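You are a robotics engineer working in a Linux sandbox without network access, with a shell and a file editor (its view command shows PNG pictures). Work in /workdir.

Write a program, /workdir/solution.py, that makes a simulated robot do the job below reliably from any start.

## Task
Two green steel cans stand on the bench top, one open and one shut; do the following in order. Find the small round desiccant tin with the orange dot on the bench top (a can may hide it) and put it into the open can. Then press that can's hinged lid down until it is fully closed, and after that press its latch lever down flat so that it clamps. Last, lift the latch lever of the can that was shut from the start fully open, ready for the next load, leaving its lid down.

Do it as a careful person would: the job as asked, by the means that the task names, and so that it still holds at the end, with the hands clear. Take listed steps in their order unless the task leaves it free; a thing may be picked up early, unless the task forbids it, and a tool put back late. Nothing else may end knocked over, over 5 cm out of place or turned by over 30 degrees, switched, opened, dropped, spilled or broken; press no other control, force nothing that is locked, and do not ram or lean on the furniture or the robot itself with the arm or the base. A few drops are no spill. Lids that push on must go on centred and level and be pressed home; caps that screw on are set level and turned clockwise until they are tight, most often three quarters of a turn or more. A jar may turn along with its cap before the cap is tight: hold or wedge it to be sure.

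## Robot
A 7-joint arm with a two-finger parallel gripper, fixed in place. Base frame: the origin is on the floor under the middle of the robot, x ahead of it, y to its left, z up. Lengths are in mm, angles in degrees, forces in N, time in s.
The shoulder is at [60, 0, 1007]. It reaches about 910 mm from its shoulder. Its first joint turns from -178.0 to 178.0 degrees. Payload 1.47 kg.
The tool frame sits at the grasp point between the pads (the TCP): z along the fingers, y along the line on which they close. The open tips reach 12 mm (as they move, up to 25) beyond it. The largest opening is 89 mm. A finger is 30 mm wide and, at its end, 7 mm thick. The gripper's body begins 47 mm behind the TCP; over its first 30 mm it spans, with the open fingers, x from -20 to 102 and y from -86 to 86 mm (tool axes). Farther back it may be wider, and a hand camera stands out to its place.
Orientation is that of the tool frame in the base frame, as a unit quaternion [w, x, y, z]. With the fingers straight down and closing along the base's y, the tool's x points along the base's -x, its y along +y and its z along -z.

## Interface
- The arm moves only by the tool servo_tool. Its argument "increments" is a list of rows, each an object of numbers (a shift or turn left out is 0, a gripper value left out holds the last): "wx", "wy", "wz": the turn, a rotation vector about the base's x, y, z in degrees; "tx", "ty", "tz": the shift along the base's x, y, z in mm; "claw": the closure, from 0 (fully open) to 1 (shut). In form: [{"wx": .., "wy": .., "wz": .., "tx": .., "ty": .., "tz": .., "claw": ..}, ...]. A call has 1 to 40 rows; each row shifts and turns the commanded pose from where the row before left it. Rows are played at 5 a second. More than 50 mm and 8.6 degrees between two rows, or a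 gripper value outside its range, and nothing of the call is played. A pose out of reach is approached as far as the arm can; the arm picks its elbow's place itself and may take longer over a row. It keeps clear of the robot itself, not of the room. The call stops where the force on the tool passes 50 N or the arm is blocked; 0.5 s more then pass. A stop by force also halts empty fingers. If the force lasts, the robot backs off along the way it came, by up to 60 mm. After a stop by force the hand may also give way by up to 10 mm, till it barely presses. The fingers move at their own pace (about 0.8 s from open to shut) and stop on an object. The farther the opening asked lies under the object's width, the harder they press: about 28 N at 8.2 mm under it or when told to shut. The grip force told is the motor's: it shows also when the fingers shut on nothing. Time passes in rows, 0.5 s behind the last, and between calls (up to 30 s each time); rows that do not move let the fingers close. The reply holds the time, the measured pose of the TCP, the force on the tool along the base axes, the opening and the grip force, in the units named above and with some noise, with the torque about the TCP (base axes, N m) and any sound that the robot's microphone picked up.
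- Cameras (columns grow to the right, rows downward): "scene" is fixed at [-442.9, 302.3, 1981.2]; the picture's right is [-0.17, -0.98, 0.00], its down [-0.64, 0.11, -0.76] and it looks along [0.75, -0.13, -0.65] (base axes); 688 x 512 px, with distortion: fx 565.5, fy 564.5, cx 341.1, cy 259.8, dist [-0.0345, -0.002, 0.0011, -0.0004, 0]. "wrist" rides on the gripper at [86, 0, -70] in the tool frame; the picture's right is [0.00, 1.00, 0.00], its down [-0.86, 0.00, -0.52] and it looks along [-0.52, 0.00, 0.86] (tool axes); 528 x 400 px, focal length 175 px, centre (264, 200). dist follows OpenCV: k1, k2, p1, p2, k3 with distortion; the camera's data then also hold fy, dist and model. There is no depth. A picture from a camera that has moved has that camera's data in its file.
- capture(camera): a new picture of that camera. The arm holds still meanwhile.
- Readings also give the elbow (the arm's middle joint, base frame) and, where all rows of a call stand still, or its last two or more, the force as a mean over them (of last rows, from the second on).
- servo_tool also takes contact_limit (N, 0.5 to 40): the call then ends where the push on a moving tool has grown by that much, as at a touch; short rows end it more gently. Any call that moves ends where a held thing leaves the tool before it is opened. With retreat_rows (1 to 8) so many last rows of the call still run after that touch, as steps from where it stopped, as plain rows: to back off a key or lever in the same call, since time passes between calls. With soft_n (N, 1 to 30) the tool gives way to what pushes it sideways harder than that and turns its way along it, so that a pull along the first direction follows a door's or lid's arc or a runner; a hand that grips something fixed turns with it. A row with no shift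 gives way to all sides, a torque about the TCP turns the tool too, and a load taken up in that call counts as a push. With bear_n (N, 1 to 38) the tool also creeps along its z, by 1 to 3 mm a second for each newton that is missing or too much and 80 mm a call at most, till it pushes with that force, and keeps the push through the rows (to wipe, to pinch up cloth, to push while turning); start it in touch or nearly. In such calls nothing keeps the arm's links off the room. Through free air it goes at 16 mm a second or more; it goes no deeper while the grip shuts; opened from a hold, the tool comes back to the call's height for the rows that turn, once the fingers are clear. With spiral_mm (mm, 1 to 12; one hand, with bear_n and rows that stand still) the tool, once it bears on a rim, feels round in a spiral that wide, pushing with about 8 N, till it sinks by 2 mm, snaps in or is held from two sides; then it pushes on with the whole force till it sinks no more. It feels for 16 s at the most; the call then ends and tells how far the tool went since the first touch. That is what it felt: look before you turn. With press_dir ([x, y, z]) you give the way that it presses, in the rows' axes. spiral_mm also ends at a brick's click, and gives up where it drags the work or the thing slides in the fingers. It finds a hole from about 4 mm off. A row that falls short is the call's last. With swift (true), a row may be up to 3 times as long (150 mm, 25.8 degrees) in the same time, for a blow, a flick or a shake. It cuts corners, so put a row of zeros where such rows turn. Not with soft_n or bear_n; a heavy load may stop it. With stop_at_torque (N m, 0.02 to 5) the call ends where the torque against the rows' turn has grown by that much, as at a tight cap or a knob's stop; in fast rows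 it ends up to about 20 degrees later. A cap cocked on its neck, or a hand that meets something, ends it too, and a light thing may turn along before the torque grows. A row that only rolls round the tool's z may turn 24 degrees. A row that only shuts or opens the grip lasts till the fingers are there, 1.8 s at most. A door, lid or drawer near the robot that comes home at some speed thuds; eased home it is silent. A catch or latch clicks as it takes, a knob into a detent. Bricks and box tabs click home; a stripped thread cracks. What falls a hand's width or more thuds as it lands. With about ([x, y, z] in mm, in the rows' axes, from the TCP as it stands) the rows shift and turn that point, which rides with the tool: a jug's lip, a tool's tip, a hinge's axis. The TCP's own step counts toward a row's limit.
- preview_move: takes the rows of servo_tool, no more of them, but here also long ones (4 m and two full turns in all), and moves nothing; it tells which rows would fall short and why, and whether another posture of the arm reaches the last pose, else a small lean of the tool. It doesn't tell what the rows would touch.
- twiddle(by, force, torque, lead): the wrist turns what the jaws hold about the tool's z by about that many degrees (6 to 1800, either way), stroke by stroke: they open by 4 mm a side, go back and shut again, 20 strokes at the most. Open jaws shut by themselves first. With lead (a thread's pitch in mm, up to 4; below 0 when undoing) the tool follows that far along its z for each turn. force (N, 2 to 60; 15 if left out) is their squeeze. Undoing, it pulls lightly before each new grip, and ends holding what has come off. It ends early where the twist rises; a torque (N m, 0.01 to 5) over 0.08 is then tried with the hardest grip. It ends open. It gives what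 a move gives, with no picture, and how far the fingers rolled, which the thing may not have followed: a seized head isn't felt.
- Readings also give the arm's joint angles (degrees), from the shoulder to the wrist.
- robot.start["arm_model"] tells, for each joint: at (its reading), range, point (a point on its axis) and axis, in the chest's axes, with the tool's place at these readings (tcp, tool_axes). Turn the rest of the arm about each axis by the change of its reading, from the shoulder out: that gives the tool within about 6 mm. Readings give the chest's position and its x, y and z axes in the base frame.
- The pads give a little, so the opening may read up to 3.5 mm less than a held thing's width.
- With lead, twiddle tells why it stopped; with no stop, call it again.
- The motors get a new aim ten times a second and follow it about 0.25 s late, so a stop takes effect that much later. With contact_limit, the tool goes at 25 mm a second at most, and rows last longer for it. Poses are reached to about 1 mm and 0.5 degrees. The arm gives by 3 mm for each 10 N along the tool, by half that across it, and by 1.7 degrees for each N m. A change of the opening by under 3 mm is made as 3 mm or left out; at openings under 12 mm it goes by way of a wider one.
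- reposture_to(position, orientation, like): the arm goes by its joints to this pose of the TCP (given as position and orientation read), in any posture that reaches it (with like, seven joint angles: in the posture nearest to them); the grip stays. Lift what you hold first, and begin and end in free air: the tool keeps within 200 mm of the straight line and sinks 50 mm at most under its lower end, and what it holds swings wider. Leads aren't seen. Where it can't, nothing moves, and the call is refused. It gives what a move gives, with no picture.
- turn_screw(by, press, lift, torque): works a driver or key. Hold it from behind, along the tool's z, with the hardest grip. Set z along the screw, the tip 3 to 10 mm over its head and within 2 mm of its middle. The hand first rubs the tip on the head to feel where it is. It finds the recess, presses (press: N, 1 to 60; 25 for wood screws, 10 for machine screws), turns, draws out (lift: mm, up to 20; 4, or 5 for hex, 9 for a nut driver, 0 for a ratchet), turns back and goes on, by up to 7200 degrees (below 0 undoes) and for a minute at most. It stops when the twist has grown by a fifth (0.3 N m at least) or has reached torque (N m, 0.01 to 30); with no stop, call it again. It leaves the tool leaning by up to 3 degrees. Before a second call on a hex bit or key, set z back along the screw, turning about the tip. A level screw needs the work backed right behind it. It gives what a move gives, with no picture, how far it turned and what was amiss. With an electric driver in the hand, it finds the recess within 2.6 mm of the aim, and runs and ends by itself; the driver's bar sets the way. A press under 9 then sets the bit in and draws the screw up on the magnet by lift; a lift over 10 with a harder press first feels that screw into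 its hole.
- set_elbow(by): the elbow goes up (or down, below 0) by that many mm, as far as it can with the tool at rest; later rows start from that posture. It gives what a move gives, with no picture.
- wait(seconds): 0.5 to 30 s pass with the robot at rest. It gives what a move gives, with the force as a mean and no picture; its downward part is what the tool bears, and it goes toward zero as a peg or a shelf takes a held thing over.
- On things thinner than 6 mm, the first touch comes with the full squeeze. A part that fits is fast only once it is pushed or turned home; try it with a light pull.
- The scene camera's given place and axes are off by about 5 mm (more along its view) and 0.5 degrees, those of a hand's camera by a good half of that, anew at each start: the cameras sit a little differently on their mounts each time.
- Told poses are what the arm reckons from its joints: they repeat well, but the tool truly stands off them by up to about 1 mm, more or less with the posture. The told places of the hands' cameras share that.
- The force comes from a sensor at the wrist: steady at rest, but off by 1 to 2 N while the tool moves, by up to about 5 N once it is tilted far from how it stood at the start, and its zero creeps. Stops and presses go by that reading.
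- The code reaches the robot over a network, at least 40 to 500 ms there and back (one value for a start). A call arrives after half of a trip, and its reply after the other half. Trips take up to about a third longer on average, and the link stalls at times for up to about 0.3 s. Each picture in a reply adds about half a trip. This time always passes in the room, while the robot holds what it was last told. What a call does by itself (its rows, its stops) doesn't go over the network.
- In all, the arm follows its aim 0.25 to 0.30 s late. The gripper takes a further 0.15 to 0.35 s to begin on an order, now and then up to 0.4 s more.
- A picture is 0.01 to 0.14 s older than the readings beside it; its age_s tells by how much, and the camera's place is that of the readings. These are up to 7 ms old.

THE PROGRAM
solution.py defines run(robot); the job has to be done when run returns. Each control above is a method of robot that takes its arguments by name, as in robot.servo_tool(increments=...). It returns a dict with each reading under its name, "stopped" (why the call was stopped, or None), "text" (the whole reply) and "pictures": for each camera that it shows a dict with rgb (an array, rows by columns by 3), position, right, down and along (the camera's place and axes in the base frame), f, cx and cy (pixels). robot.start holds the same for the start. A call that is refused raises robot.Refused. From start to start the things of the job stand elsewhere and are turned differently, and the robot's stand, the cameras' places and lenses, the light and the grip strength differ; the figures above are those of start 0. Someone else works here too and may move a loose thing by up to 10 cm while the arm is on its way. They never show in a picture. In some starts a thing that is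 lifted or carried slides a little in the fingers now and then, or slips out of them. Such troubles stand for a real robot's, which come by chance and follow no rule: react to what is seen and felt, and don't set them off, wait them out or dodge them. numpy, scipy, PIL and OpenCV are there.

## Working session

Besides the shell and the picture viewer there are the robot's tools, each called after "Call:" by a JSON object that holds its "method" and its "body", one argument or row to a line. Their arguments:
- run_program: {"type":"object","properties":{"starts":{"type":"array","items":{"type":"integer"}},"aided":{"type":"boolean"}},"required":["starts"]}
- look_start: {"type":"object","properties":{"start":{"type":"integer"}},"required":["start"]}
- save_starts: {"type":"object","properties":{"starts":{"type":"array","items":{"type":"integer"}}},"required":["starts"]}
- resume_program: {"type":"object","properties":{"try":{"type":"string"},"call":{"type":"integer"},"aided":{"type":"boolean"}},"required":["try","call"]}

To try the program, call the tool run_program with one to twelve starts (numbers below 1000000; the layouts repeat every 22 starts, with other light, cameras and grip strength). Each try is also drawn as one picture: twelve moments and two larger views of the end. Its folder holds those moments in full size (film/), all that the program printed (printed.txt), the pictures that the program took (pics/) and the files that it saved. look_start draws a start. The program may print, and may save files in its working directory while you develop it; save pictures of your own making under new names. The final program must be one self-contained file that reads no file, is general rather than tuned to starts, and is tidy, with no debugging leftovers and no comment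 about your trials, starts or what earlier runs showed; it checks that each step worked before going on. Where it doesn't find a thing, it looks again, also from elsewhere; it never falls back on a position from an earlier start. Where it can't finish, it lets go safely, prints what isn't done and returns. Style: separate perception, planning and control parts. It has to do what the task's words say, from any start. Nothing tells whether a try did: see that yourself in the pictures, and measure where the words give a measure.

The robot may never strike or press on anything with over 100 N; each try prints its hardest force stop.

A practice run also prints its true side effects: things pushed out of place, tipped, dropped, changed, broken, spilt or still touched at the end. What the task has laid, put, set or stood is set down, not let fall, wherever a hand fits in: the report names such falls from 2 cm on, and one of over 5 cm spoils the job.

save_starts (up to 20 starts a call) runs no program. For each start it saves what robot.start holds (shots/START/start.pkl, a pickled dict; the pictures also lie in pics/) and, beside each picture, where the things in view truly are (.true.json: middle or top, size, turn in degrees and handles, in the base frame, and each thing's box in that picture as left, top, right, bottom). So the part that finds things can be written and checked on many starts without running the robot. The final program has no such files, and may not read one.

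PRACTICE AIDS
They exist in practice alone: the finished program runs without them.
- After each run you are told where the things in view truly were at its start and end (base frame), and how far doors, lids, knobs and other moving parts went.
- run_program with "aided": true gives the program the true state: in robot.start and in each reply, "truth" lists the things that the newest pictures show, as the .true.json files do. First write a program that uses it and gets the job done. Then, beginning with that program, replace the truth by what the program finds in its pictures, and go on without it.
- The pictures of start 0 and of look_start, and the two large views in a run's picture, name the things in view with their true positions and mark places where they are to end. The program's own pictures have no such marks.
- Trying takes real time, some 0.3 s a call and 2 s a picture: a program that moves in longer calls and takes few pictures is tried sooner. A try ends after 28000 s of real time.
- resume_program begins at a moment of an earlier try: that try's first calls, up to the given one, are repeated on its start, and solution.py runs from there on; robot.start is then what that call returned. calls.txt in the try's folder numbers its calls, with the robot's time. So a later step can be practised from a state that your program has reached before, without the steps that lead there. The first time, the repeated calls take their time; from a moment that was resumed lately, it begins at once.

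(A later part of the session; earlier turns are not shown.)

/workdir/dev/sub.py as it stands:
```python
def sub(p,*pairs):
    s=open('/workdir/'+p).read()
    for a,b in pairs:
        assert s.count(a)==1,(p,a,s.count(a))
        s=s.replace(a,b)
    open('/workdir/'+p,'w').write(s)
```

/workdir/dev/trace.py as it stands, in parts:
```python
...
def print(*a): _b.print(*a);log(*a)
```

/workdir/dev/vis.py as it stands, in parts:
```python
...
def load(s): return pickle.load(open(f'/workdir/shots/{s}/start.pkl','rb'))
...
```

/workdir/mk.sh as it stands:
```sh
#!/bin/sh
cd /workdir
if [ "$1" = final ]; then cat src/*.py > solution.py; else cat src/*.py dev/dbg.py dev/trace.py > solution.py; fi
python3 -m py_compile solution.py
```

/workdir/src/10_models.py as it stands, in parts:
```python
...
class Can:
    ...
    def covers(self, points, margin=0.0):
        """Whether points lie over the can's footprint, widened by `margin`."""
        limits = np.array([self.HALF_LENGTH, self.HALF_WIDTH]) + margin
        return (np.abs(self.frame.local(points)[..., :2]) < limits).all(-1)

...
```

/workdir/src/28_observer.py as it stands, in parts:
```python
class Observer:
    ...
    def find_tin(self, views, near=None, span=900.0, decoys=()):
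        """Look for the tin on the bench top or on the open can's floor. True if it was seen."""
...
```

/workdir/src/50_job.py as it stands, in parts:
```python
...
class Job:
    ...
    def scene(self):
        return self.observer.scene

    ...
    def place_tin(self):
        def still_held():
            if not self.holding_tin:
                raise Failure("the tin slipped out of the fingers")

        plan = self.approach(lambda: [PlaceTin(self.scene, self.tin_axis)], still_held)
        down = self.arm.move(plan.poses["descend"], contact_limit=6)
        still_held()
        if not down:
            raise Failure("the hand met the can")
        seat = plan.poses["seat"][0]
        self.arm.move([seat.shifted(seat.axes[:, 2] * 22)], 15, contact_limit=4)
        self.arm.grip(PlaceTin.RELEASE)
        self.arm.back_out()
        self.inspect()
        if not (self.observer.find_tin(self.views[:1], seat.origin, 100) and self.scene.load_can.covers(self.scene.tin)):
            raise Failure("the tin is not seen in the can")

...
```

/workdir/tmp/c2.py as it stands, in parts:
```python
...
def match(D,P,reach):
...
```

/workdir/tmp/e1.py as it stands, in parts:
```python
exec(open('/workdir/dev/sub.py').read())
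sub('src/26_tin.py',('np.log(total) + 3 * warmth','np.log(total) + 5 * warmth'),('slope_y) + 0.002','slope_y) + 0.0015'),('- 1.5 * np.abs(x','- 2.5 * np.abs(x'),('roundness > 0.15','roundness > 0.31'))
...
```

Call:
{"method": "run_program", "body": {
  "starts": [1,6]
}}

```text
start 1: the program ran to its end; ended at 241 s after 146 calls; force stops 0; side effects: none; picture: runs/028_start1/film.png
truly, at the start (base frame, mm): orange-dot desiccant tin middle [793.0, -10.0, 887.0], turned 95.0 degrees; waiting unmarked steel can top [431.0, 204.0, 883.0], turned -175.0 degrees; can lid middle [413.0, 393.0, 1209.0], turned to 103.0 degrees (shut 0.0, open 103.0); can latch middle [410.0, 425.0, 1401.0], turned to 70.0 degrees (shut 0.0, open 70.0); can latch middle [184.0, 467.0, 1022.0], turned to -0.0 degrees (shut 0.0, open 70.0); waiting unmarked steel can middle [432.0, 199.0, 971.0], turned -175.0 degrees
truly, at the end (base frame, mm): orange-dot desiccant tin middle [793.0, -10.0, 887.0], turned 95.0 degrees; waiting unmarked steel can top [431.0, 204.0, 883.0], turned -175.0 degrees; can lid middle [413.0, 393.0, 1209.0], turned to 103.0 degrees (shut 0.0, open 103.0); can latch middle [410.0, 425.0, 1401.0], turned to 70.0 degrees (shut 0.0, open 70.0); can latch middle [184.0, 467.0, 1022.0], turned to -0.0 degrees (shut 0.0, open 70.0)
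truly, parts that move: can lid turns from 0 (shut) to 103 (open) degrees: 103 at the start, 103 to 103 on the way, 103 at the end; can latch turns from 0 (shut) to 70 (open) degrees: 70 at the start, 70 to 70 on the way, 70 at the end; can latch turns from 0 (shut) to 70 (open) degrees: -0 at the start, -0 to -0 on the way, -0 at the end; can lid turns from 0 (shut) to 103 (open) degrees: 103 at the start, 103 to 103 on the way, 103 at the end; can lid turns from 0 (shut) to 103 (open) degrees: -0 at the start, -0 to -0 on the way, -0 at the end
True
refused 1

start 6: the program ran to its end; ended at 556 s after 336 calls; force stops 0; side effects: none; picture: runs/028_start6/film.png
truly, at the start (base frame, mm): orange-dot desiccant tin middle [682.0, 153.0, 887.0], turned 87.0 degrees; waiting unmarked steel can top [470.0, 60.0, 883.0], turned 46.0 degrees; can lid middle [608.0, -72.0, 1209.0], turned to 103.0 degrees (shut 0.0, open 103.0); can latch middle [631.0, -93.0, 1401.0], turned to 70.0 degrees (shut 0.0, open 70.0); can latch middle [255.0, 396.0, 1022.0], turned to -0.0 degrees (shut 0.0, open 70.0); waiting unmarked steel can middle [467.0, 63.0, 971.0], turned 46.0 degrees; metal frame middle [707.0, 354.0, 1045.0], turned -45.0 degrees; brass cartridge middle [631.0, 277.0, 897.0], turned 48.0 degrees
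truly, at the end (base frame, mm): orange-dot desiccant tin middle [682.0, 153.0, 887.0], turned 87.0 degrees; waiting unmarked steel can top [470.0, 60.0, 883.0], turned 46.0 degrees; can lid middle [608.0, -72.0, 1209.0], turned to 103.0 degrees (shut 0.0, open 103.0); can latch middle [631.0, -93.0, 1401.0], turned to 70.0 degrees (shut 0.0, open 70.0); can latch middle [255.0, 396.0, 1022.0], turned to -0.0 degrees (shut 0.0, open 70.0)
truly, parts that move: can lid turns from 0 (shut) to 103 (open) degrees: 103 at the start, 103 to 103 on the way, 103 at the end; can latch turns from 0 (shut) to 70 (open) degrees: 70 at the start, 70 to 70 on the way, 70 at the end; can latch turns from 0 (shut) to 70 (open) degrees: -0 at the start, -0 to -0 on the way, -0 at the end; can lid turns from 0 (shut) to 103 (open) degrees: 103 at the start, 103 to 103 on the way, 103 at the end; can lid turns from 0 (shut) to 103 (open) degrees: -0 at the start, -0 to -0 on the way, -0 at the end; bench scale tare button slides from 0 (shut) to 2 (open) mm: -0 at the start, -0 to -0 on the way, -0 at the end
True
refused 3
```

```bash
cd /workdir && python3 - <<'EOF'
import numpy as np
np.set_printoptions(precision=0,suppress=True,linewidth=200)
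for r in('028_start1','028_start6'):
    m=np.load(f'runs/{r}/moves.npy');print(len(m))
    dq=np.abs(m[:,7:14]-m[:,14:21]).max(1)
    print(np.percentile(dq,[50,90,99]))
    for row,d in zip(m,dq):
        if d>8 or row[21]: print(row[:7],row[7:14],row[14:21],row[21])
EOF
```

```text
129
[ 2.  5. 11.]
[-135.   25.  -68.   45.   98.   61.   -7.] [-139.   28.  -83.   36.   98.  100.  -69.] [-140.   25.  -72.   36.   88.   96.  -69.] 0.0
[-101.   14.    4.   67.  -56.   43.  -61.] [-95.  10.  16.  62. -65.  51. -37.] [-86.  10.   5.  62. -62.  50. -38.] 0.0
[-86.  10.   5.  62. -62.  50. -38.] [-95.  14.   2.  44. -68.  83. -43.] [-89.  13.  -7.  45. -64.  81. -43.] 0.0
[-112.   18.  -88.   52.  -38.   91. -160.] [-108.   29.  -90.   72.  -94.   83. -160.] [-112.   18.  -88.   52.  -38.   91. -160.] 1.0
322
[ 2.  7. 13.]
[-94.  10.  18.  41.  46.  76. 123.] [-94.  19.  23.  43.  35.  67. 129.] [-89.  19.  14.  42.  40.  68. 127.] 0.0
[-99.  10.  19.  61.  73.  98. 154.] [-100.   22.   38.   64.   76.   70.  153.] [-99.  10.  19.  61.  73.  98. 154.] 1.0
[-99.  10.  19.  61.  73.  98. 154.] [-95.  19.  -5.  68. 120.  90.  82.] [-99.  10.  19.  61.  73.  98. 154.] 1.0
[-116.   11.   13.   60.  -36.   96.   81.] [-118.   10.   24.   75.  -36.  104.   72.] [-110.    9.   15.   76.  -34.  103.   71.] 0.0
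[-92.   8.  59.  74. -25. 129. 111.] [-95.  10.  65.  75. -77. 130. 138.] [-89.   8.  56.  75. -74. 128. 138.] 0.0
[ -89.   10.   39.   74. -118.  123.  161.] [ -96.   18.   44.   74. -119.  119.  160.] [ -90.   16.   36.   74. -116.  117.  161.] 0.0
[-94.  28.   1.  43.   1.  58. 159.] [-105.   10.   18.   41.   15.   62.  160.] [-95.   9.   5.  42.  19.  62. 158.] 0.0
[-95.   9.   5.  42.  19.  62. 158.] [-95.  10.   5.  35. -33.  85. 138.] [-87.  10.  -8.  35. -28.  84. 137.] 0.0
[-87.  10.  -8.  35. -28.  84. 137.] [-107.   12.   -1.   42.  -19.   92.  128.] [-98.  12. -13.  43. -15.  91. 126.] 0.0
[ -97.   23.   35.   76.  -73.   62. -107.] [ -95.   12.   45.   75.  -81.   58. -108.] [ -88.   11.   36.   76.  -79.   56. -107.] 0.0
[-95.  10.  -6.  36. -71. 112.  12.] [-98.  10.  -2.  49. -91. 129.  30.] [-90.  10. -13.  49. -88. 128.  31.] 0.0
[-153.   24.  -32.   35.   70.   19.  -38.] [-136.   24.   -9.   35.   55.   20.   37.] [-133.   24.  -18.   34.   61.   22.   35.] 0.0
[-138.   46.  -56.   62.  -81.  130.  161.] [-141.   50.  -45.   60. -107.  130.  118.] [-138.   46.  -56.   62.  -81.  130.  161.] 1.0
[ -92.   10.  -13.   39. -119.   34.   94.] [ -95.   17.   -1.   39. -105.   42.   69.] [ -90.   17.  -10.   38. -101.   41.   69.] 0.0
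[ -99.   10.  -20.   53. -104.   19.  -82.] [-102.   10.  -14.   35. -120.   29.  -71.] [ -95.   10.  -25.   35. -116.   28.  -71.] 0.0
[-121.   11.    3.   61. -119.   96.   -2.] [-138.   15.    2.   75. -120.   74.   18.] [-131.   15.   -7.   75. -118.   72.   18.] 0.0
[-143.   43.   -2.   35.  -70.   81. -119.] [-150.   27.    5.   35.  -71.   58.  -71.] [-146.   27.   -4.   36.  -66.   56.  -71.] 0.0
```

```bash
cd /workdir && ./mk.sh final && awk 'length>120 {print FILENAME": "FNR": "length}' src/*.py; python3 -m pyflakes solution.py 2>&1 | head; python3 -m pycodestyle --max-line-length=120 solution.py 2>&1 | head; python3 - <<'EOF'
import ast,re,collections
src=open('/workdir/solution.py').read()
t=ast.parse(src)
names=[]
for n in ast.walk(t):
    if isinstance(n,(ast.FunctionDef,ast.ClassDef)): names.append(n.name)
    if isinstance(n,ast.Name) and isinstance(n.ctx,ast.Store): names.append(n.id)
    if isinstance(n,ast.Attribute) and isinstance(n.ctx,ast.Store): names.append(n.attr)
    if isinstance(n,ast.arg): names.append(n.arg)
for n in sorted(set(names)):
    if len(re.findall(r'\b'+n+r'\b',src))<2: print('unused',n)
L=src.split('\n')
for i,l in enumerate(L):
    if re.match(r'(def|class|@dataclass|# ====)',l) and i>3 and not L[i-1].startswith(('@','#')):
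        k=0
        while L[i-1-k]=='':k+=1
        if k!=2 and not (k==1 and L[i-2].startswith('# ===')): print(i+1,k,l[:50])
EOF
for f in src/*.py; do echo $f $(tail -c 5 $f | xxd -p); done
```

```text
src/50_job.py: 214: 121
python3.13: No module named pyflakes
python3.13: No module named pycodestyle
737 4 def level_picture(view, centre, span, step):
src/00_head.py
src/10_models.py
src/20_view.py
src/22_cans.py
src/24_track.py
src/26_tin.py
src/28_observer.py
src/30_plan.py
src/35_strokes.py
src/40_ctrl.py
src/50_job.pybash: xxd: command not found
bash: xxd: command not found
bash: xxd: command not found
bash: xxd: command not found
bash: xxd: command not found
bash: xxd: command not found
bash: xxd: command not found
bash: xxd: command not found
bash: xxd: command not found
bash: xxd: command not found
bash: xxd: command not found
```

```bash
cd /workdir && python3 - <<'EOF'
import glob
exec(open('dev/sub.py').read())
sub('src/50_job.py',("""        if not (self.observer.find_tin(self.views[:1], seat.origin, 100) and self.scene.load_can.covers(self.scene.tin)):
""","""        seen = self.observer.find_tin(self.views[:1], seat.origin, 100)
        if not (seen and self.scene.load_can.covers(self.scene.tin)):
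"""))
fs=sorted(glob.glob('src/*.py'))
for f in fs:
    s=open(f).read().rstrip('\n')+('\n' if f==fs[-1] else '\n\n\n')
    open(f,'w').write(s)
EOF
./mk.sh && tail -n 3 src/50_job.py
```

```text
def run(robot):
    Job(robot).carry_out()
```

Call:
{"method": "run_program", "body": {
  "starts": [110,111,112,113,114,115,116,117,118,119,120]
}}

```text
start 110: the program ran to its end; ended at 211 s after 116 calls; force stops 0; side effects: none; picture: runs/029_start110/film.png
truly, at the start (base frame, mm): orange-dot desiccant tin middle [778.0, 181.0, 887.0], turned -72.0 degrees; can lid middle [323.0, 163.0, 1209.0], turned to 103.0 degrees (shut 0.0, open 103.0); can latch middle [304.0, 138.0, 1401.0], turned to 70.0 degrees (shut 0.0, open 70.0); can latch middle [255.0, 538.0, 1022.0], turned to -0.0 degrees (shut 0.0, open 70.0); waiting unmarked steel can middle [440.0, 319.0, 971.0], turned -37.0 degrees
truly, at the end (base frame, mm): can lid middle [438.0, 317.0, 1066.0], turned to -0.0 degrees (shut 0.0, open 103.0); can latch middle [533.0, 443.0, 1022.0], turned to -0.0 degrees (shut 0.0, open 70.0); can latch middle [229.0, 512.0, 1054.0], turned to 70.0 degrees (shut 0.0, open 70.0); can lid middle [366.0, 649.0, 1066.0], turned to -0.0 degrees (shut 0.0, open 103.0); lot 2210 steel can middle [365.0, 648.0, 971.0], turned 135.0 degrees; waiting unmarked steel can middle [440.0, 319.0, 971.0], turned -37.0 degrees
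truly, parts that move: can lid turns from 0 (shut) to 103 (open) degrees: 103 at the start, -0 to 103 on the way, -0 at the end; can latch turns from 0 (shut) to 70 (open) degrees: 70 at the start, 70 to 70 on the way, 70 at the end; can latch turns from 0 (shut) to 70 (open) degrees: -0 at the start, -0 to 70 on the way, 70 at the end; can lid turns from 0 (shut) to 103 (open) degrees: 103 at the start, -0 to 103 on the way, -0 at the end; can lid turns from 0 (shut) to 103 (open) degrees: -0 at the start, -0 to 0.5 on the way, 0.5 at the end; can latch turns from 0 (shut) to 70 (open) degrees: -0 at the start, -0 to -0 on the way, -0 at the end; can latch turns from 0 (shut) to 70 (open) degrees: 68.8 at the start, 68.8 to 68.8 on the way, 68.8 at the end; can latch turns from 0 (shut) to 70 (open) degrees: 48 at the start, -0 to 48 on the way, -0 at the end
The job is done.
refused 0

start 111: the program ran to its end; ended at 176 s after 94 calls; force stops 0; side effects: none; picture: runs/029_start111/film.png
truly, at the start (base frame, mm): orange-dot desiccant tin middle [793.0, -10.0, 887.0], turned 95.0 degrees; can lid middle [413.0, 393.0, 1209.0], turned to 103.0 degrees (shut 0.0, open 103.0); can latch middle [410.0, 425.0, 1401.0], turned to 70.0 degrees (shut 0.0, open 70.0); can latch middle [184.0, 467.0, 1022.0], turned to -0.0 degrees (shut 0.0, open 70.0); waiting unmarked steel can middle [432.0, 199.0, 971.0], turned -175.0 degrees
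truly, at the end (base frame, mm): can lid middle [432.0, 202.0, 1066.0], turned to -0.0 degrees (shut 0.0, open 103.0); can latch middle [447.0, 45.0, 1022.0], turned to -0.0 degrees (shut 0.0, open 70.0); can latch middle [159.0, 440.0, 1054.0], turned to 69.9 degrees (shut 0.0, open 70.0); can lid middle [296.0, 578.0, 1066.0], turned to -0.0 degrees (shut 0.0, open 103.0); lot 2210 steel can middle [294.0, 576.0, 971.0], turned 135.0 degrees; waiting unmarked steel can middle [432.0, 199.0, 971.0], turned -175.0 degrees
truly, parts that move: can lid turns from 0 (shut) to 103 (open) degrees: 103 at the start, -0 to 103 on the way, -0 at the end; can latch turns from 0 (shut) to 70 (open) degrees: 70 at the start, 70 to 70 on the way, 70 at the end; can latch turns from 0 (shut) to 70 (open) degrees: -0 at the start, -0 to -0 on the way, -0 at the end; can lid turns from 0 (shut) to 103 (open) degrees: 103 at the start, -0 to 103 on the way, -0 at the end; can lid turns from 0 (shut) to 103 (open) degrees: -0 at the start, -0 to 0.2 on the way, -0 at the end; reset button slides from 0 (shut) to 4 (open) mm: -0 at the start, -0 to -0 on the way, -0 at the end; tray belt start button slides from 0 (shut) to 4 (open) mm: -0 at the start, -0 to -0 on the way, -0 at the end; counter zero button slides from 0 (shut) to 4 (open) mm: -0 at the start, -0 to -0 on the way, -0 at the end
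The job is done.
refused 0

start 112: the program ran to its end; ended at 265 s after 122 calls; force stops 0; side effects: none; picture: runs/029_start112/film.png
truly, at the start (base frame, mm): orange-dot desiccant tin middle [668.0, -12.0, 887.0], turned 76.0 degrees; can lid middle [562.0, -27.0, 1209.0], turned to 103.0 degrees (shut 0.0, open 103.0); can latch middle [583.0, -50.0, 1401.0], turned to 70.0 degrees (shut 0.0, open 70.0); can latch middle [220.0, 432.0, 1022.0], turned to -0.0 degrees (shut 0.0, open 70.0); waiting unmarked steel can middle [431.0, 118.0, 971.0], turned 42.0 degrees
truly, at the end (base frame, mm): can lid middle [433.0, 115.0, 1066.0], turned to -0.0 degrees (shut 0.0, open 103.0); can latch middle [326.0, 232.0, 1022.0], turned to -0.0 degrees (shut 0.0, open 70.0); can latch middle [193.0, 406.0, 1054.0], turned to 70.0 degrees (shut 0.0, open 70.0); can lid middle [331.0, 544.0, 1066.0], turned to -0.0 degrees (shut 0.0, open 103.0); lot 2210 steel can middle [329.0, 542.0, 971.0], turned 135.0 degrees
truly, parts that move: can lid turns from 0 (shut) to 103 (open) degrees: 103 at the start, -0 to 103 on the way, -0 at the end; can latch turns from 0 (shut) to 70 (open) degrees: 70 at the start, 70 to 70 on the way, 70 at the end; can latch turns from 0 (shut) to 70 (open) degrees: -0 at the start, -0 to -0 on the way, -0 at the end; can lid turns from 0 (shut) to 103 (open) degrees: 103 at the start, 5.8 to 103 on the way, 5.8 at the end; can lid turns from 0 (shut) to 103 (open) degrees: -0 at the start, -0 to 0.5 on the way, -0 at the end; can latch turns from 0 (shut) to 70 (open) degrees: 67.2 at the start, 67.2 to 67.2 on the way, 67.2 at the end; can lid turns from 0 (shut) to 103 (open) degrees: -0 at the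 start, -0 to -0 on the way, -0 at the end; can latch turns from 0 (shut) to 70 (open) degrees: 46.2 at the start, -0 to 46.2 on the way, -0 at the end
While putting the tin into the open can: the tin could not be lifted
The job is done.
refused 1

start 113: the program ran to its end; ended at 323 s after 151 calls; force stops 0; side effects: none; picture: runs/029_start113/film.png
truly, at the start (base frame, mm): orange-dot desiccant tin middle [551.0, -624.0, 887.0], turned -141.0 degrees; can lid middle [475.0, -286.0, 1066.0], turned to -0.0 degrees (shut 0.0, open 103.0); can latch middle [555.0, -422.0, 1022.0], turned to 0.0 degrees (shut 0.0, open 70.0); can latch middle [510.0, 200.0, 1022.0], turned to -0.0 degrees (shut 0.0, open 70.0); waiting unmarked steel can middle [476.0, -289.0, 971.0], turned -150.0 degrees; can lid middle [668.0, 200.0, 1066.0], turned to -0.0 degrees (shut 0.0, open 103.0)
truly, at the end (base frame, mm): can lid middle [473.0, -286.0, 1066.0], turned to -0.0 degrees (shut 0.0, open 103.0); can latch middle [553.0, -422.0, 1022.0], turned to -0.0 degrees (shut 0.0, open 70.0); can latch middle [474.0, 201.0, 1054.0], turned to 70.0 degrees (shut 0.0, open 70.0); can lid middle [668.0, 200.0, 1066.0], turned to -0.0 degrees (shut 0.0, open 103.0); lot 2210 steel can middle [666.0, 200.0, 971.0], turned 90.0 degrees
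truly, parts that move: can lid turns from 0 (shut) to 103 (open) degrees: -0 at the start, -0 to -0 on the way, -0 at the end; can latch turns from 0 (shut) to 70 (open) degrees: 0 at the start, 0 to 70 on the way, 70 at the end; can latch turns from 0 (shut) to 70 (open) degrees: -0 at the start, -0 to 70 on the way, 70 at the end; can lid turns from 0 (shut) to 103 (open) degrees: -0 at the start, -0 to 0.5 on the way, -0 at the end; bench scale tare button slides from 0 (shut) to 2 (open) mm: -0 at the start, -0 to -0 on the way, -0 at the end; can lid turns from 0 (shut) to 103 (open) degrees: -0 at the start, -0 to 103 on the way, -0 at the end; right bench drawer slides from 0 (shut) to 360 (open) mm: 0 at the start, 0 to 0 on the way, 0 at the end; can latch turns from 0 (shut) to 70 (open) degrees: 70 at the start, 70 to 70 on the way, 70 at the end
The job is done.
refused 0

start 114: the program ran to its end; ended at 311 s after 148 calls; force stops 0; side effects: none; picture: runs/029_start114/film.png
truly, at the start (base frame, mm): orange-dot desiccant tin middle [741.0, -222.0, 887.0], turned 14.0 degrees; waiting unmarked steel can top [418.0, 132.0, 883.0], turned -137.0 degrees; can lid middle [289.0, 272.0, 1209.0], turned to 103.0 degrees (shut 0.0, open 103.0); can latch middle [267.0, 295.0, 1401.0], turned to 70.0 degrees (shut 0.0, open 70.0); can latch middle [220.0, 432.0, 1022.0], turned to -0.0 degrees (shut 0.0, open 70.0); waiting unmarked steel can middle [421.0, 129.0, 971.0], turned -137.0 degrees
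truly, at the end (base frame, mm): can lid middle [419.0, 131.0, 1066.0], turned to -0.0 degrees (shut 0.0, open 103.0); can latch middle [525.0, 14.0, 1022.0], turned to -0.0 degrees (shut 0.0, open 70.0); can latch middle [194.0, 405.0, 1054.0], turned to 70.0 degrees (shut 0.0, open 70.0); can lid middle [331.0, 543.0, 1066.0], turned to -0.0 degrees (shut 0.0, open 103.0); lot 2210 steel can middle [329.0, 541.0, 971.0], turned 135.0 degrees; waiting unmarked steel can middle [421.0, 129.0, 971.0], turned -137.0 degrees
truly, parts that move: can lid turns from 0 (shut) to 103 (open) degrees: 103 at the start, -0 to 103 on the way, -0 at the end; can latch turns from 0 (shut) to 70 (open) degrees: 70 at the start, 70 to 70 on the way, 70 at the end; can latch turns from 0 (shut) to 70 (open) degrees: -0 at the start, -0 to -0 on the way, 0 at the end; can lid turns from 0 (shut) to 103 (open) degrees: 103 at the start, -0 to 103 on the way, -0 at the end; can lid turns from 0 (shut) to 103 (open) degrees: -0 at the start, -0 to 0.1 on the way, -0 at the end; right bench drawer slides from 0 (shut) to 360 (open) mm: 0 at the start, 0 to 0 on the way, 0 at the end; can latch turns from 0 (shut) to 70 (open) degrees: 68.2 at the start, 68.2 to 68.2 on the way, 68.2 at the end; can latch turns from 0 (shut) to 70 (open) degrees: 47.8 at the start, -0 to 47.8 on the way, -0 at the end
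While putting the tin into the open can: the tin could not be lifted
While putting the tin into the open can: the tin could not be lifted
While putting the tin into the open can: the tin could not be lifted
While putting the tin into the open can: the arm was stopped on its way: the held thing left the tool; the commanded pose is now the measured one
The job is done.
refused 0

start 115: the program ran to its end; ended at 195 s after 108 calls; force stops 0; side effects: none; picture: runs/029_start115/film.png
truly, at the start (base frame, mm): orange-dot desiccant tin middle [594.0, -59.0, 887.0], turned 151.0 degrees; waiting unmarked steel can top [430.0, 192.0, 883.0], turned -86.0 degrees; can lid middle [240.0, 179.0, 1209.0], turned to 103.0 degrees (shut 0.0, open 103.0); can latch middle [208.0, 177.0, 1401.0], turned to 70.0 degrees (shut 0.0, open 70.0); can latch middle [113.0, 538.0, 1022.0], turned to -0.0 degrees (shut 0.0, open 70.0); waiting unmarked steel can middle [434.0, 193.0, 971.0], turned -86.0 degrees; metal frame middle [566.0, 495.0, 1045.0], turned -45.0 degrees; brass cartridge middle [673.0, 235.0, 893.0], turned 48.0 degrees
truly, at the end (base frame, mm): can lid middle [432.0, 192.0, 1066.0], turned to -0.0 degrees (shut 0.0, open 103.0); can latch middle [589.0, 203.0, 1022.0], turned to -0.0 degrees (shut 0.0, open 70.0); can latch middle [87.0, 513.0, 1054.0], turned to 70.0 degrees (shut 0.0, open 70.0); can lid middle [225.0, 650.0, 1066.0], turned to -0.0 degrees (shut 0.0, open 103.0); lot 2210 steel can middle [223.0, 648.0, 971.0], turned 135.0 degrees
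truly, parts that move: can lid turns from 0 (shut) to 103 (open) degrees: 103 at the start, -0 to 103 on the way, -0 at the end; can latch turns from 0 (shut) to 70 (open) degrees: 70 at the start, 70 to 70 on the way, 70 at the end; can latch turns from 0 (shut) to 70 (open) degrees: -0 at the start, -0 to -0 on the way, 0 at the end; can lid turns from 0 (shut) to 103 (open) degrees: 103 at the start, -0 to 103 on the way, -0 at the end; can lid turns from 0 (shut) to 103 (open) degrees: -0 at the start, -0 to -0 on the way, -0 at the end; right bench drawer slides from 0 (shut) to 360 (open) mm: 0 at the start, 0 to 0 on the way, 0 at the end; can latch turns from 0 (shut) to 70 (open) degrees: 67.8 at the start, 67.8 to 67.8 on the way, 67.8 at the end; can latch turns from 0 (shut) to 70 (open) degrees: 49.5 at the start, -0 to 49.5 on the way, -0 at the end
The job is done.
refused 0

start 116: the program ran to its end; ended at 201 s after 97 calls; force stops 0; side effects: none; picture: runs/029_start116/film.png
truly, at the start (base frame, mm): orange-dot desiccant tin middle [682.0, 153.0, 887.0], turned 87.0 degrees; waiting unmarked steel can top [470.0, 60.0, 883.0], turned 46.0 degrees; can lid middle [608.0, -72.0, 1209.0], turned to 103.0 degrees (shut 0.0, open 103.0); can latch middle [631.0, -93.0, 1401.0], turned to 70.0 degrees (shut 0.0, open 70.0); can latch middle [255.0, 396.0, 1022.0], turned to -0.0 degrees (shut 0.0, open 70.0); waiting unmarked steel can middle [467.0, 63.0, 971.0], turned 46.0 degrees; metal frame middle [707.0, 354.0, 1045.0], turned -45.0 degrees; brass cartridge middle [631.0, 277.0, 897.0], turned 48.0 degrees
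truly, at the end (base frame, mm): can lid middle [469.0, 61.0, 1066.0], turned to -0.0 degrees (shut 0.0, open 103.0); can latch middle [354.0, 170.0, 1022.0], turned to -0.0 degrees (shut 0.0, open 70.0); can latch middle [228.0, 371.0, 1054.0], turned to 70.0 degrees (shut 0.0, open 70.0); can lid middle [366.0, 509.0, 1066.0], turned to -0.0 degrees (shut 0.0, open 103.0); lot 2210 steel can middle [364.0, 507.0, 971.0], turned 135.0 degrees
truly, parts that move: can lid turns from 0 (shut) to 103 (open) degrees: 103 at the start, -0 to 103 on the way, -0 at the end; can latch turns from 0 (shut) to 70 (open) degrees: 70 at the start, 70 to 70 on the way, 70 at the end; can latch turns from 0 (shut) to 70 (open) degrees: -0 at the start, -0 to -0 on the way, 0 at the end; can lid turns from 0 (shut) to 103 (open) degrees: 103 at the start, -0 to 103 on the way, -0 at the end; can lid turns from 0 (shut) to 103 (open) degrees: -0 at the start, -0 to -0 on the way, -0 at the end; reset button slides from 0 (shut) to 4 (open) mm: -0 at the start, -0 to -0 on the way, -0 at the end; right bench drawer slides from 0 (shut) to 360 (open) mm: 0 at the start, 0 to 0 on the way, 0 at the end; can latch turns from 0 (shut) to 70 (open) degrees: 68.8 at the start, 68.8 to 68.8 on the way, 68.8 at the end
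The job is done.
refused 0

start 117: the program ran to its end; ended at 203 s after 102 calls; force stops 0; side effects: none; picture: runs/029_start117/film.png
truly, at the start (base frame, mm): orange-dot desiccant tin middle [786.0, 180.0, 887.0], turned -26.0 degrees; can lid middle [361.0, 261.0, 1209.0], turned to 103.0 degrees (shut 0.0, open 103.0); can latch middle [338.0, 283.0, 1401.0], turned to 70.0 degrees (shut 0.0, open 70.0); can latch middle [326.0, 396.0, 1022.0], turned to -0.0 degrees (shut 0.0, open 70.0); waiting unmarked steel can middle [504.0, 128.0, 971.0], turned -133.0 degrees
truly, at the end (base frame, mm): can lid middle [501.0, 129.0, 1066.0], turned to -0.0 degrees (shut 0.0, open 103.0); can latch middle [615.0, 21.0, 1022.0], turned to 0.0 degrees (shut 0.0, open 70.0); can latch middle [299.0, 371.0, 1054.0], turned to 70.0 degrees (shut 0.0, open 70.0); can lid middle [437.0, 508.0, 1066.0], turned to -0.0 degrees (shut 0.0, open 103.0); lot 2210 steel can middle [435.0, 506.0, 971.0], turned 135.0 degrees; waiting unmarked steel can middle [503.0, 127.0, 971.0], turned -133.0 degrees
truly, parts that move: can lid turns from 0 (shut) to 103 (open) degrees: 103 at the start, -0 to 103 on the way, -0 at the end; can latch turns from 0 (shut) to 70 (open) degrees: 70 at the start, 70 to 70 on the way, 70 at the end; can latch turns from 0 (shut) to 70 (open) degrees: -0 at the start, -0 to 70 on the way, 70 at the end; can lid turns from 0 (shut) to 103 (open) degrees: 103 at the start, 103 to 103 on the way, 103 at the end; can lid turns from 0 (shut) to 103 (open) degrees: -0 at the start, -0 to 0.3 on the way, -0 at the end; bench scale tare button slides from 0 (shut) to 2 (open) mm: -0 at the start, -0 to -0 on the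 way, -0 at the end; reset button slides from 0 (shut) to 4 (open) mm: -0 at the start, -0 to -0 on the way, -0 at the end; can latch turns from 0 (shut) to 70 (open) degrees: 70 at the start, 70 to 70 on the way, 70 at the end
The job is done.
refused 0

start 118: the program ran to its end; ended at 186 s after 101 calls; force stops 0; side effects: none; picture: runs/029_start118/film.png
truly, at the start (base frame, mm): orange-dot desiccant tin middle [598.0, -278.0, 887.0], turned -136.0 degrees; waiting unmarked steel can top [575.0, -19.0, 883.0], turned -142.0 degrees; can lid middle [458.0, 132.0, 1209.0], turned to 103.0 degrees (shut 0.0, open 103.0); can latch middle [439.0, 156.0, 1401.0], turned to 70.0 degrees (shut 0.0, open 70.0); can latch middle [610.0, 450.0, 1022.0], turned to -0.0 degrees (shut 0.0, open 70.0); waiting unmarked steel can middle [578.0, -23.0, 971.0], turned -142.0 degrees
truly, at the end (base frame, mm): can lid middle [575.0, -22.0, 1066.0], turned to -0.0 degrees (shut 0.0, open 103.0); can latch middle [670.0, -147.0, 1022.0], turned to -0.0 degrees (shut 0.0, open 70.0); can latch middle [573.0, 450.0, 1053.0], turned to 69.6 degrees (shut 0.0, open 70.0); can lid middle [768.0, 450.0, 1066.0], turned to -0.0 degrees (shut 0.0, open 103.0); lot 2210 steel can middle [765.0, 450.0, 971.0], turned 90.0 degrees
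truly, parts that move: can lid turns from 0 (shut) to 103 (open) degrees: 103 at the start, -0 to 103 on the way, -0 at the end; can latch turns from 0 (shut) to 70 (open) degrees: 70 at the start, 70 to 70 on the way, 70 at the end; can latch turns from 0 (shut) to 70 (open) degrees: -0 at the start, -0 to 70 on the way, 69.6 at the end; can lid turns from 0 (shut) to 103 (open) degrees: 103 at the start, 103 to 103 on the way, 103 at the end; can lid turns from 0 (shut) to 103 (open) degrees: -0 at the start, -0 to 0.1 on the way, -0 at the end; can latch turns from 0 (shut) to 70 (open) degrees: 68.2 at the start, 68.2 to 68.2 on the way, 68.2 at the end; right bench drawer slides from 0 (shut) to 360 (open) mm: 0 at the start, 0 to 0 on the way, 0 at the end; can latch turns from 0 (shut) to 70 (open) degrees: 45.2 at the start, -0 to 45.2 on the way, -0 at the end
The job is done.
refused 0

start 119: the program ran to its end; ended at 244 s after 107 calls; force stops 0; side effects: none; picture: runs/029_start119/film.png
truly, at the start (base frame, mm): orange-dot desiccant tin middle [850.0, -98.0, 887.0], turned -4.0 degrees; waiting unmarked steel can top [444.0, 168.0, 883.0], turned -158.0 degrees; can lid middle [371.0, 344.0, 1209.0], turned to 103.0 degrees (shut 0.0, open 103.0); can latch middle [359.0, 373.0, 1401.0], turned to 70.0 degrees (shut 0.0, open 70.0); can latch middle [255.0, 396.0, 1022.0], turned to -0.0 degrees (shut 0.0, open 70.0); waiting unmarked steel can middle [446.0, 164.0, 971.0], turned -158.0 degrees
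truly, at the end (base frame, mm): can lid middle [446.0, 167.0, 1066.0], turned to -0.0 degrees (shut 0.0, open 103.0); can latch middle [507.0, 21.0, 1022.0], turned to -0.0 degrees (shut 0.0, open 70.0); can latch middle [229.0, 370.0, 1054.0], turned to 69.8 degrees (shut 0.0, open 70.0); can lid middle [366.0, 508.0, 1066.0], turned to -0.0 degrees (shut 0.0, open 103.0); lot 2210 steel can middle [365.0, 506.0, 971.0], turned 135.0 degrees; waiting unmarked steel can middle [447.0, 164.0, 971.0], turned -157.0 degrees
truly, parts that move: can lid turns from 0 (shut) to 103 (open) degrees: 103 at the start, -0 to 103 on the way, -0 at the end; can latch turns from 0 (shut) to 70 (open) degrees: 70 at the start, 70 to 70 on the way, 70 at the end; can latch turns from 0 (shut) to 70 (open) degrees: -0 at the start, -0 to -0 on the way, -0 at the end; can lid turns from 0 (shut) to 103 (open) degrees: 103 at the start, 103 to 103 on the way, 103 at the end; can lid turns from 0 (shut) to 103 (open) degrees: -0 at the start, -0 to 0.3 on the way, -0 at the end; reset button slides from 0 (shut) to 4 (open) mm: -0 at the start, -0 to -0 on the way, -0 at the end; tray belt start button slides from 0 (shut) to 4 (open) mm: -0 at the start, -0 to -0 on the way, -0 at the end; tray belt stop button slides from 0 (shut) to 4 (open) mm: -0 at the start, -0 to -0 on the way, -0 at the end
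While putting the tin into the open can: the fingers missed the tin
The job is done.
refused 0

start 120: the program ran to its end; ended at 209 s after 113 calls; force stops 0; side effects: none; picture: runs/029_start120/film.png
truly, at the start (base frame, mm): orange-dot desiccant tin middle [526.0, -494.0, 887.0], turned -110.0 degrees; waiting unmarked steel can top [465.0, -58.0, 883.0], turned 161.0 degrees; can lid middle [527.0, 122.0, 1209.0], turned to 103.0 degrees (shut 0.0, open 103.0); can latch middle [537.0, 152.0, 1401.0], turned to 70.0 degrees (shut 0.0, open 70.0); can latch middle [510.0, 200.0, 1022.0], turned to -0.0 degrees (shut 0.0, open 70.0); waiting unmarked steel can middle [464.0, -62.0, 971.0], turned 161.0 degrees; can lid middle [668.0, 200.0, 1066.0], turned to -0.0 degrees (shut 0.0, open 103.0)
truly, at the end (base frame, mm): can lid middle [465.0, -60.0, 1066.0], turned to -0.0 degrees (shut 0.0, open 103.0); can latch middle [474.0, 199.0, 1053.0], turned to 69.6 degrees (shut 0.0, open 70.0); can lid middle [668.0, 199.0, 1066.0], turned to -0.0 degrees (shut 0.0, open 103.0); lot 2210 steel can middle [665.0, 199.0, 971.0], turned 90.0 degrees; waiting unmarked steel can middle [464.0, -62.0, 971.0], turned 161.0 degrees
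truly, parts that move: can lid turns from 0 (shut) to 103 (open) degrees: 103 at the start, -0 to 103 on the way, -0 at the end; can latch turns from 0 (shut) to 70 (open) degrees: 70 at the start, 70 to 70 on the way, 70 at the end; can latch turns from 0 (shut) to 70 (open) degrees: -0 at the start, -0 to -0 on the way, 0 at the end; can lid turns from 0 (shut) to 103 (open) degrees: -0 at the start, -0 to 0.3 on the way, -0 at the end; can lid turns from 0 (shut) to 103 (open) degrees: 103 at the start, -0 to 103 on the way, -0 at the end; bench scale tare button slides from 0 (shut) to 2 (open) mm: -0 at the start, -0 to -0 on the way, -0 at the end; reset button slides from 0 (shut) to 4 (open) mm: -0 at the start, -0 to -0 on the way, -0 at the end; right bench drawer slides from 0 (shut) to 360 (open) mm: 0 at the start, 0 to 0 on the way, 0 at the end
While lifting the other can's latch lever: things kept being elsewhere than expected
The job is done.
refused 0
```

```bash
cd /workdir && grep -n -B5 -A3 "^While" runs/029_start112/trace.txt | cut -c1-250; echo; grep -n -B4 -A2 "^While" runs/029_start114/trace.txt | cut -c1-230
```

```text
27-  adjust PickTin headi=-70 lean=23 room 18.6 score 64 [-38, 55, 59, 54, -22, 95, -103]
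28-#23 servo t54 [677.9 -38.7 973.3] F [-0.1  0.1  0.2] op 72.0 0.0 q [-38, 55, 58, 54, -22, 95, -104]   []
29-#24 servo t58 [669.  -13.9 908.4] F [-0.4  0.1  0.2] op 72.0 0.1 q [-42, 54, 59, 70, -22, 82, -102]   []
30-#25 servo t60 [668.8 -13.5 908.8] F [-0.6 -0.1  0.3] op 52.0 27.9 q [-42, 54, 59, 70, -22, 82, -102]   []
31-#26 servo t62 [675.9 -31.6 956. ] F [-0.5 -0.2  0.5] op 36.4 1.7 q [-39, 54, 58, 60, -21, 91, -103]  ['stopped in row 6: the held thing left the tool; the commande'] []
32:While putting the tin into the open can: the tin could not be lifted
33-#27 servo t65 [677.9 -38.5 972.8] F [-0.5  0.3  0.1] op 0.0 19.4 q [-37, 54, 56, 54, -20, 94, -104]   []
34-  follow 1.9s  [433.2 113.7 131.8] lid 103 +-1.3 [ 331.9  544.8 -135.2] lid 0 +-1.4 cam [-1.2  1.9  5.4]
35-  find_tin True [672.2 -26.2 894. ]

24-#20 servo t41 [ 730.1 -220.5  976.6] F [-0.3  0.5  0.4] op 72.0 0.1 q [1, 53, -47, 48, 38, 82, -19]   []
25-#21 servo t44 [ 739.8 -223.4  906.4] F [0.  0.  0.5] op 72.0 0.1 q [2, 57, -44, 54, 39, 73, -20]   []
26-#22 servo t47 [ 739.7 -223.4  906.6] F [0.3 0.  2.5] op 51.9 19.8 q [2, 57, -44, 54, 39, 73, -20]   []
27-#23 servo t49 [ 733.2 -221.9  956.6] F [0.2 0.5 0.6] op 36.9 1.8 q [1, 54, -45, 51, 37, 79, -19]  ['stopped in row 6: the held thing left the tool; the commande'] []
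28:While putting the tin into the open can: the tin could not be lifted
29-#24 servo t52 [ 730.4 -221.9  974.9] F [ 0.   0.2 -0.2] op 0.0 12.6 q [0, 53, -43, 48, 36, 81, -18]   []
30-  follow 2.0s  [417.7 131.5 -47.1] lid 103 +-1.2 [ 331.2  544.4 -134.8] lid 0 +-1.2 cam [ 1.6  0.  -2.7]
--
38-#31 servo t63 [ 725.8 -219.7  975.7] F [0.1 0.5 0.5] op 72.3 0.0 q [-1, 51, -41, 50, 34, 81, -31]   []
39-#32 servo t67 [ 734.4 -219.6  905.9] F [0.3 0.8 0.4] op 72.3 0.0 q [1, 54, -39, 57, 35, 72, -33]   []
40-#33 servo t69 [ 735.1 -219.8  906.6] F [0.1 0.6 0.5] op 50.4 19.8 q [0, 54, -39, 56, 35, 73, -32]   []
41-#34 servo t71 [ 729.4 -220.3  953. ] F [0.3 0.5 0.6] op 35.1 1.9 q [-1, 52, -39, 52, 33, 78, -31]  ['stopped in row 6: the held thing left the tool; the commande'] []
42:While putting the tin into the open can: the tin could not be lifted
43-#35 servo t74 [ 726.6 -219.6  975.8] F [0.3 0.5 0.2] op 0.0 16.1 q [-2, 51, -37, 49, 32, 81, -30]   []
44-  follow 2.1s  [416.9 131.5 -47.1] lid 103 +-1.0 [ 331.4  544.5 -134.9] lid 0 +-1.3 cam [ 1.6 -0.1 -2.6]
--
52-#42 servo t85 [ 723.9 -219.7  975.1] F [0.6 0.4 0.1] op 71.7 0.0 q [-2, 51, -38, 49, 31, 82, -28]   []
53-#43 servo t89 [ 731.4 -219.5  906.1] F [0.  0.4 0. ] op 71.7 0.0 q [0, 53, -36, 57, 32, 72, -30]   []
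54-#44 servo t91 [ 731.4 -219.6  906.2] F [-0.1  0.3 -0.2] op 50.4 20.1 q [0, 53, -36, 57, 32, 72, -30]   []
55-#45 servo t93 [ 726.7 -220.   956. ] F [0.8 0.4 0.4] op 33.6 1.6 q [-2, 51, -36, 51, 30, 79, -28]  ['stopped in row 6: the held thing left the tool; the commande'] []
56:While putting the tin into the open can: the tin could not be lifted
57-#46 servo t96 [ 722.8 -219.3  975. ] F [ 0.1  0.1 -0.2] op 0.0 16.3 q [-3, 50, -35, 49, 29, 81, -27]   []
58-  follow 2.0s  [416.7 131.5 -47.2] lid 103 +-1.0 [ 331.5  544.6 -134.9] lid 0 +-1.3 cam [ 1.6 -0.2 -2.6]
--
69-#56 servo t115 [ 723.6 -221.9  956.6] F [ 0.3  0.8 -0.2] op 50.7 19.8 q [-4, 50, -33, 51, 28, 79, -29]   []
70-  plans 414 0.6s PlaceTin along=36 end=0 side=1 slant=29 pitch=5 room 9.0 score 68 [8, -10, 2, 100, 4, 93, -152]
71-#57 repos t118 [ 641.6  -67.3 1072.6] F [ 0.5  0.6 -0.7] op 50.7 20.2 q [1, 22, -16, 72, 15, 86, -82]  dq 1  []
72-#58 repos t120 [ 621.7  -36.5 1087.9] F [1.8 2.7 2.7] op 30.3 2.0 q [2, 18, -12, 74, 13, 88, -91]  dq 61 like [8.3, -10.4, 1.8, 99.7, 4.3, 93.3, -152.0] to [455.7, 89.8, 1137.2] [-0.0322, 0.1547, 0.9871, 0.0253] ['heard: thud',
73:While putting the tin into the open can: the arm was stopped on its way: the held thing left the tool; the commanded pose is now the measured one
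74-  follow 2.1s  [415.7 131.  -47.3] lid 103 +-1.0 [ 331.6  544.7 -135. ] lid 0 +-1.3 cam [ 2.  -0.2 -2.7]
75-  find_tin True [645.1 -25.7 894. ]
```

```bash
cd /workdir && grep -n -B9 -A3 "^While" runs/029_start119/trace.txt | cut -c1-200; echo; grep -n -B32 -A2 "^While" runs/029_start120/trace.txt | cut -c1-200
```

```text
21-#18 repos t45 [ 831.1  -24.6 1042.7] F [-1.1  0.   0.1] op 71.8 0.1 q [5, 41, -10, 59, 4, 50, -19]  dq 1  []
22-#19 repos t46 [820.6 -90.8 972.8] F [-0.7 -0.3 -0.2] op 71.8 0.0 q [0, 46, -12, 57, 10, 54, -2]  dq 2  []
23-  follow 1.9s  [444.4 168.2 -67.4] lid 103 +-1.3 [ 367.5  510.3 -135. ] lid 0 +-1.4 cam [ 5.3  1.7 -2.4]
24-  find_tin True [849. -99. 894.]
25-  adjust PickTin headi=172 lean=23 room 35.9 score 64 [0, 46, -12, 58, 10, 53, -4]
26-#22 servo t52 [819.8 -94.4 972.6] F [-0.6 -0.2  0.5] op 71.8 0.0 q [0, 46, -12, 58, 10, 53, -4]   []
27-#23 servo t56 [847.6 -99.7 915.4] F [-2.3 -0.5  5.7] op 73.0 1.9 q [-2, 57, -11, 48, 11, 52, -3]   []
28-#24 servo t58 [849.  -97.7 921.7] F [-0.4  1.2 10.6] op 0.0 22.8 q [-2, 57, -11, 48, 11, 52, -3]   []
29-#25 servo t60 [848.9 -97.9 921.1] F [-0.5  0.1  0. ] op 71.8 0.1 q [-2, 57, -11, 48, 11, 51, -3]   []
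30:While putting the tin into the open can: the fingers missed the tin
31-#26 servo t62 [818.  -96.2 960.1] F [-0.4  0.   0.2] op 71.8 0.0 q [-1, 47, -12, 58, 10, 53, -4]   []
32-  follow 1.8s  [444.4 168.1 -67.4] lid 103 +-1.6 [ 367.5  510.3 -135. ] lid 0 +-1.6 cam [ 5.3  1.7 -2.4]
33-  find_tin True [ 842.3 -143.2  894. ]

70-#62 repos t126 [ 390.3 -277.3 1108.2] F [-0.1  0.3  0.1] op 0.0 18.9 q [45, -23, -80, 96, 0, 93, -90]  dq 0  []
71-  follow 2.3s  [ 465.5  -59.1 -108.9] lid 0 +-0.9 [671.1 198.6 180. ] lid 0 +-1.2 cam [-0.3 -1.8  5.4]
72-  adjust PressLever swing=-0 lean=30 roll=14 rock=7 radiu=53 acros=0 room 16.5 score 78 [47, -23, -82, 95, 0, 94, -90]
73-#65 servo t130 [ 390.9 -276.3 1108.6] F [-0.3  0.   0.3] op 0.0 18.4 q [46, -23, -81, 95, 0, 94, -90]   []
74-#66 servo t134 [ 402.1 -243.8 1036.1] F [-0.2 -0.6  0. ] op 0.0 18.8 q [44, -26, -80, 110, 2, 83, -90]   []
75-#67 servo t137 [ 405.9 -235.2 1032.9] F [-0.5 -1.1  0.1] op 0.0 18.5 q [43, -26, -79, 111, 3, 82, -90]  ['heard: click', 'stopped in row 10: the force on the tool changed by as much '] []
76-#68 servo t138 [ 398.6 -253.2 1067.8] F [-0.2  0.   0.1] op 0.0 18.7 q [45, -27, -81, 104, 3, 88, -90]   []
77-  plans 277 0.5s Look dista=355 eleva=50 azimu=-125 roll=77 dip=26 room 118.0 score 78 [57, -23, -60, 98, 19, 71, -76]
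78-#69 servo t140 [ 398.8 -253.2 1068.1] F [-0.1  0.   0.2] op 88.5 0.0 q [45, -27, -81, 104, 3, 88, -90]   []
79-#70 repos t142 [ 463.4 -179.6 1195.4] F [ 0.  -0.1  0.3] op 88.5 0.1 q [52, -20, -74, 87, 10, 95, -91]  dq 1  []
80-#71 repos t143 [ 550.4   -7.6 1231.5] F [ 0.3 -0.4 -0.1] op 88.5 0.0 q [56, -22, -59, 98, 20, 72, -76]  dq 1  []
81-  follow 2.7s  [ 465.3  -60.8 -108.9] lid 0 +-1.2 [ 670.7  199.2 -179.9] lid 0 +-0.8 cam [-0.3 -1.7  5.4]
82-  plans 254 0.8s LiftLever lean=60 roll=180 room 12.0 score 62 [76, -38, -33, 155, -96, 52, -75]
83-#74 servo t148 [ 551.2   -7.4 1231.9] F [-0.1 -0.1  0.1] op 79.5 0.0 q [57, -22, -59, 98, 20, 72, -76]   []
84-#75 repos t149 [ 542.8   79.7 1206.1] F [0.2 0.  0.2] op 79.5 0.1 q [60, -34, -44, 116, -9, 50, -79]  dq 2  []
85-#76 repos t150 [ 516.1  143.7 1224.1] F [-0.6 -0.1  0.2] op 79.5 0.0 q [63, -40, -36, 125, -24, 40, -80]  dq 1  []
86-#77 repos t152 [ 460.2  216.6 1249.9] F [-0.3 -0.1  0.2] op 79.5 0.0 q [65, -46, -29, 134, -39, 29, -81]  dq 1  []
87-#78 repos t155 [ 448.7  199.2 1020.9] F [-0.1 -0.1  0.4] op 79.5 0.1 q [72, -36, -30, 154, -95, 49, -74]  dq 4  []
88-  follow 2.7s  [ 465.3  -60.5 -108.9] lid 0 +-0.8 [ 671.4  198.9 -180. ] lid 0 +-0.7 cam [-0.4 -1.7  5.3]
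89-  adjust None
90-  plans 310 0.8s LiftLever lean=60 roll=180 room 12.0 score 68 [75, -38, -32, 154, -96, 51, -75]
91-#81 repos t160 [ 448.7  199.1 1020.8] F [-0.2 -0.1  0.5] op 79.5 0.1 q [72, -36, -30, 154, -95, 49, -74]  dq 3  []
92-  follow 2.5s  [ 465.3  -60.6 -108.8] lid 0 +-0.8 [671.6 198.7 179.9] lid 0 +-0.7 cam [-0.4 -1.6  5.4]
93-  adjust None
94-  plans 322 0.8s LiftLever lean=60 roll=180 room 12.0 score 68 [74, -38, -32, 154, -95, 51, -75]
95-#84 repos t164 [ 449.6  199.3 1021.4] F [-0.4 -0.2  0.2] op 79.5 0.1 q [72, -36, -30, 154, -94, 49, -75]  dq 3  []
96-  follow 2.5s  [ 465.2  -60.7 -108.8] lid 0 +-0.8 [671.9 198.6 180. ] lid 0 +-0.7 cam [-0.4 -1.5  5.4]
97-  adjust None
98-  plans 281 0.7s LiftLever lean=60 roll=180 room 12.0 score 68 [76, -38, -34, 154, -96, 52, -75]
99-#87 repos t169 [ 449.5  199.3 1021.5] F [-0.4 -0.2  0.2] op 79.5 0.0 q [72, -36, -30, 154, -94, 49, -75]  dq 4  []
100-  follow 2.5s  [ 465.2  -60.7 -108.8] lid 0 +-0.8 [672.  198.6 180. ] lid 0 +-0.7 cam [-0.4 -1.4  5.4]
101-  adjust None
102:While lifting the other can's latch lever: things kept being elsewhere than expected
103-  plans 259 0.4s Look dista=284 eleva=52 azimu=-174 roll=33 dip=28 room 105.6 score 77 [72, -39, -37, 118, -44, 61, -20]
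104-#90 servo t173 [ 449.5  199.3 1021.5] F [-0.4 -0.2  0.2] op 88.5 0.1 q [72, -36, -30, 154, -94, 49, -75]   []
```

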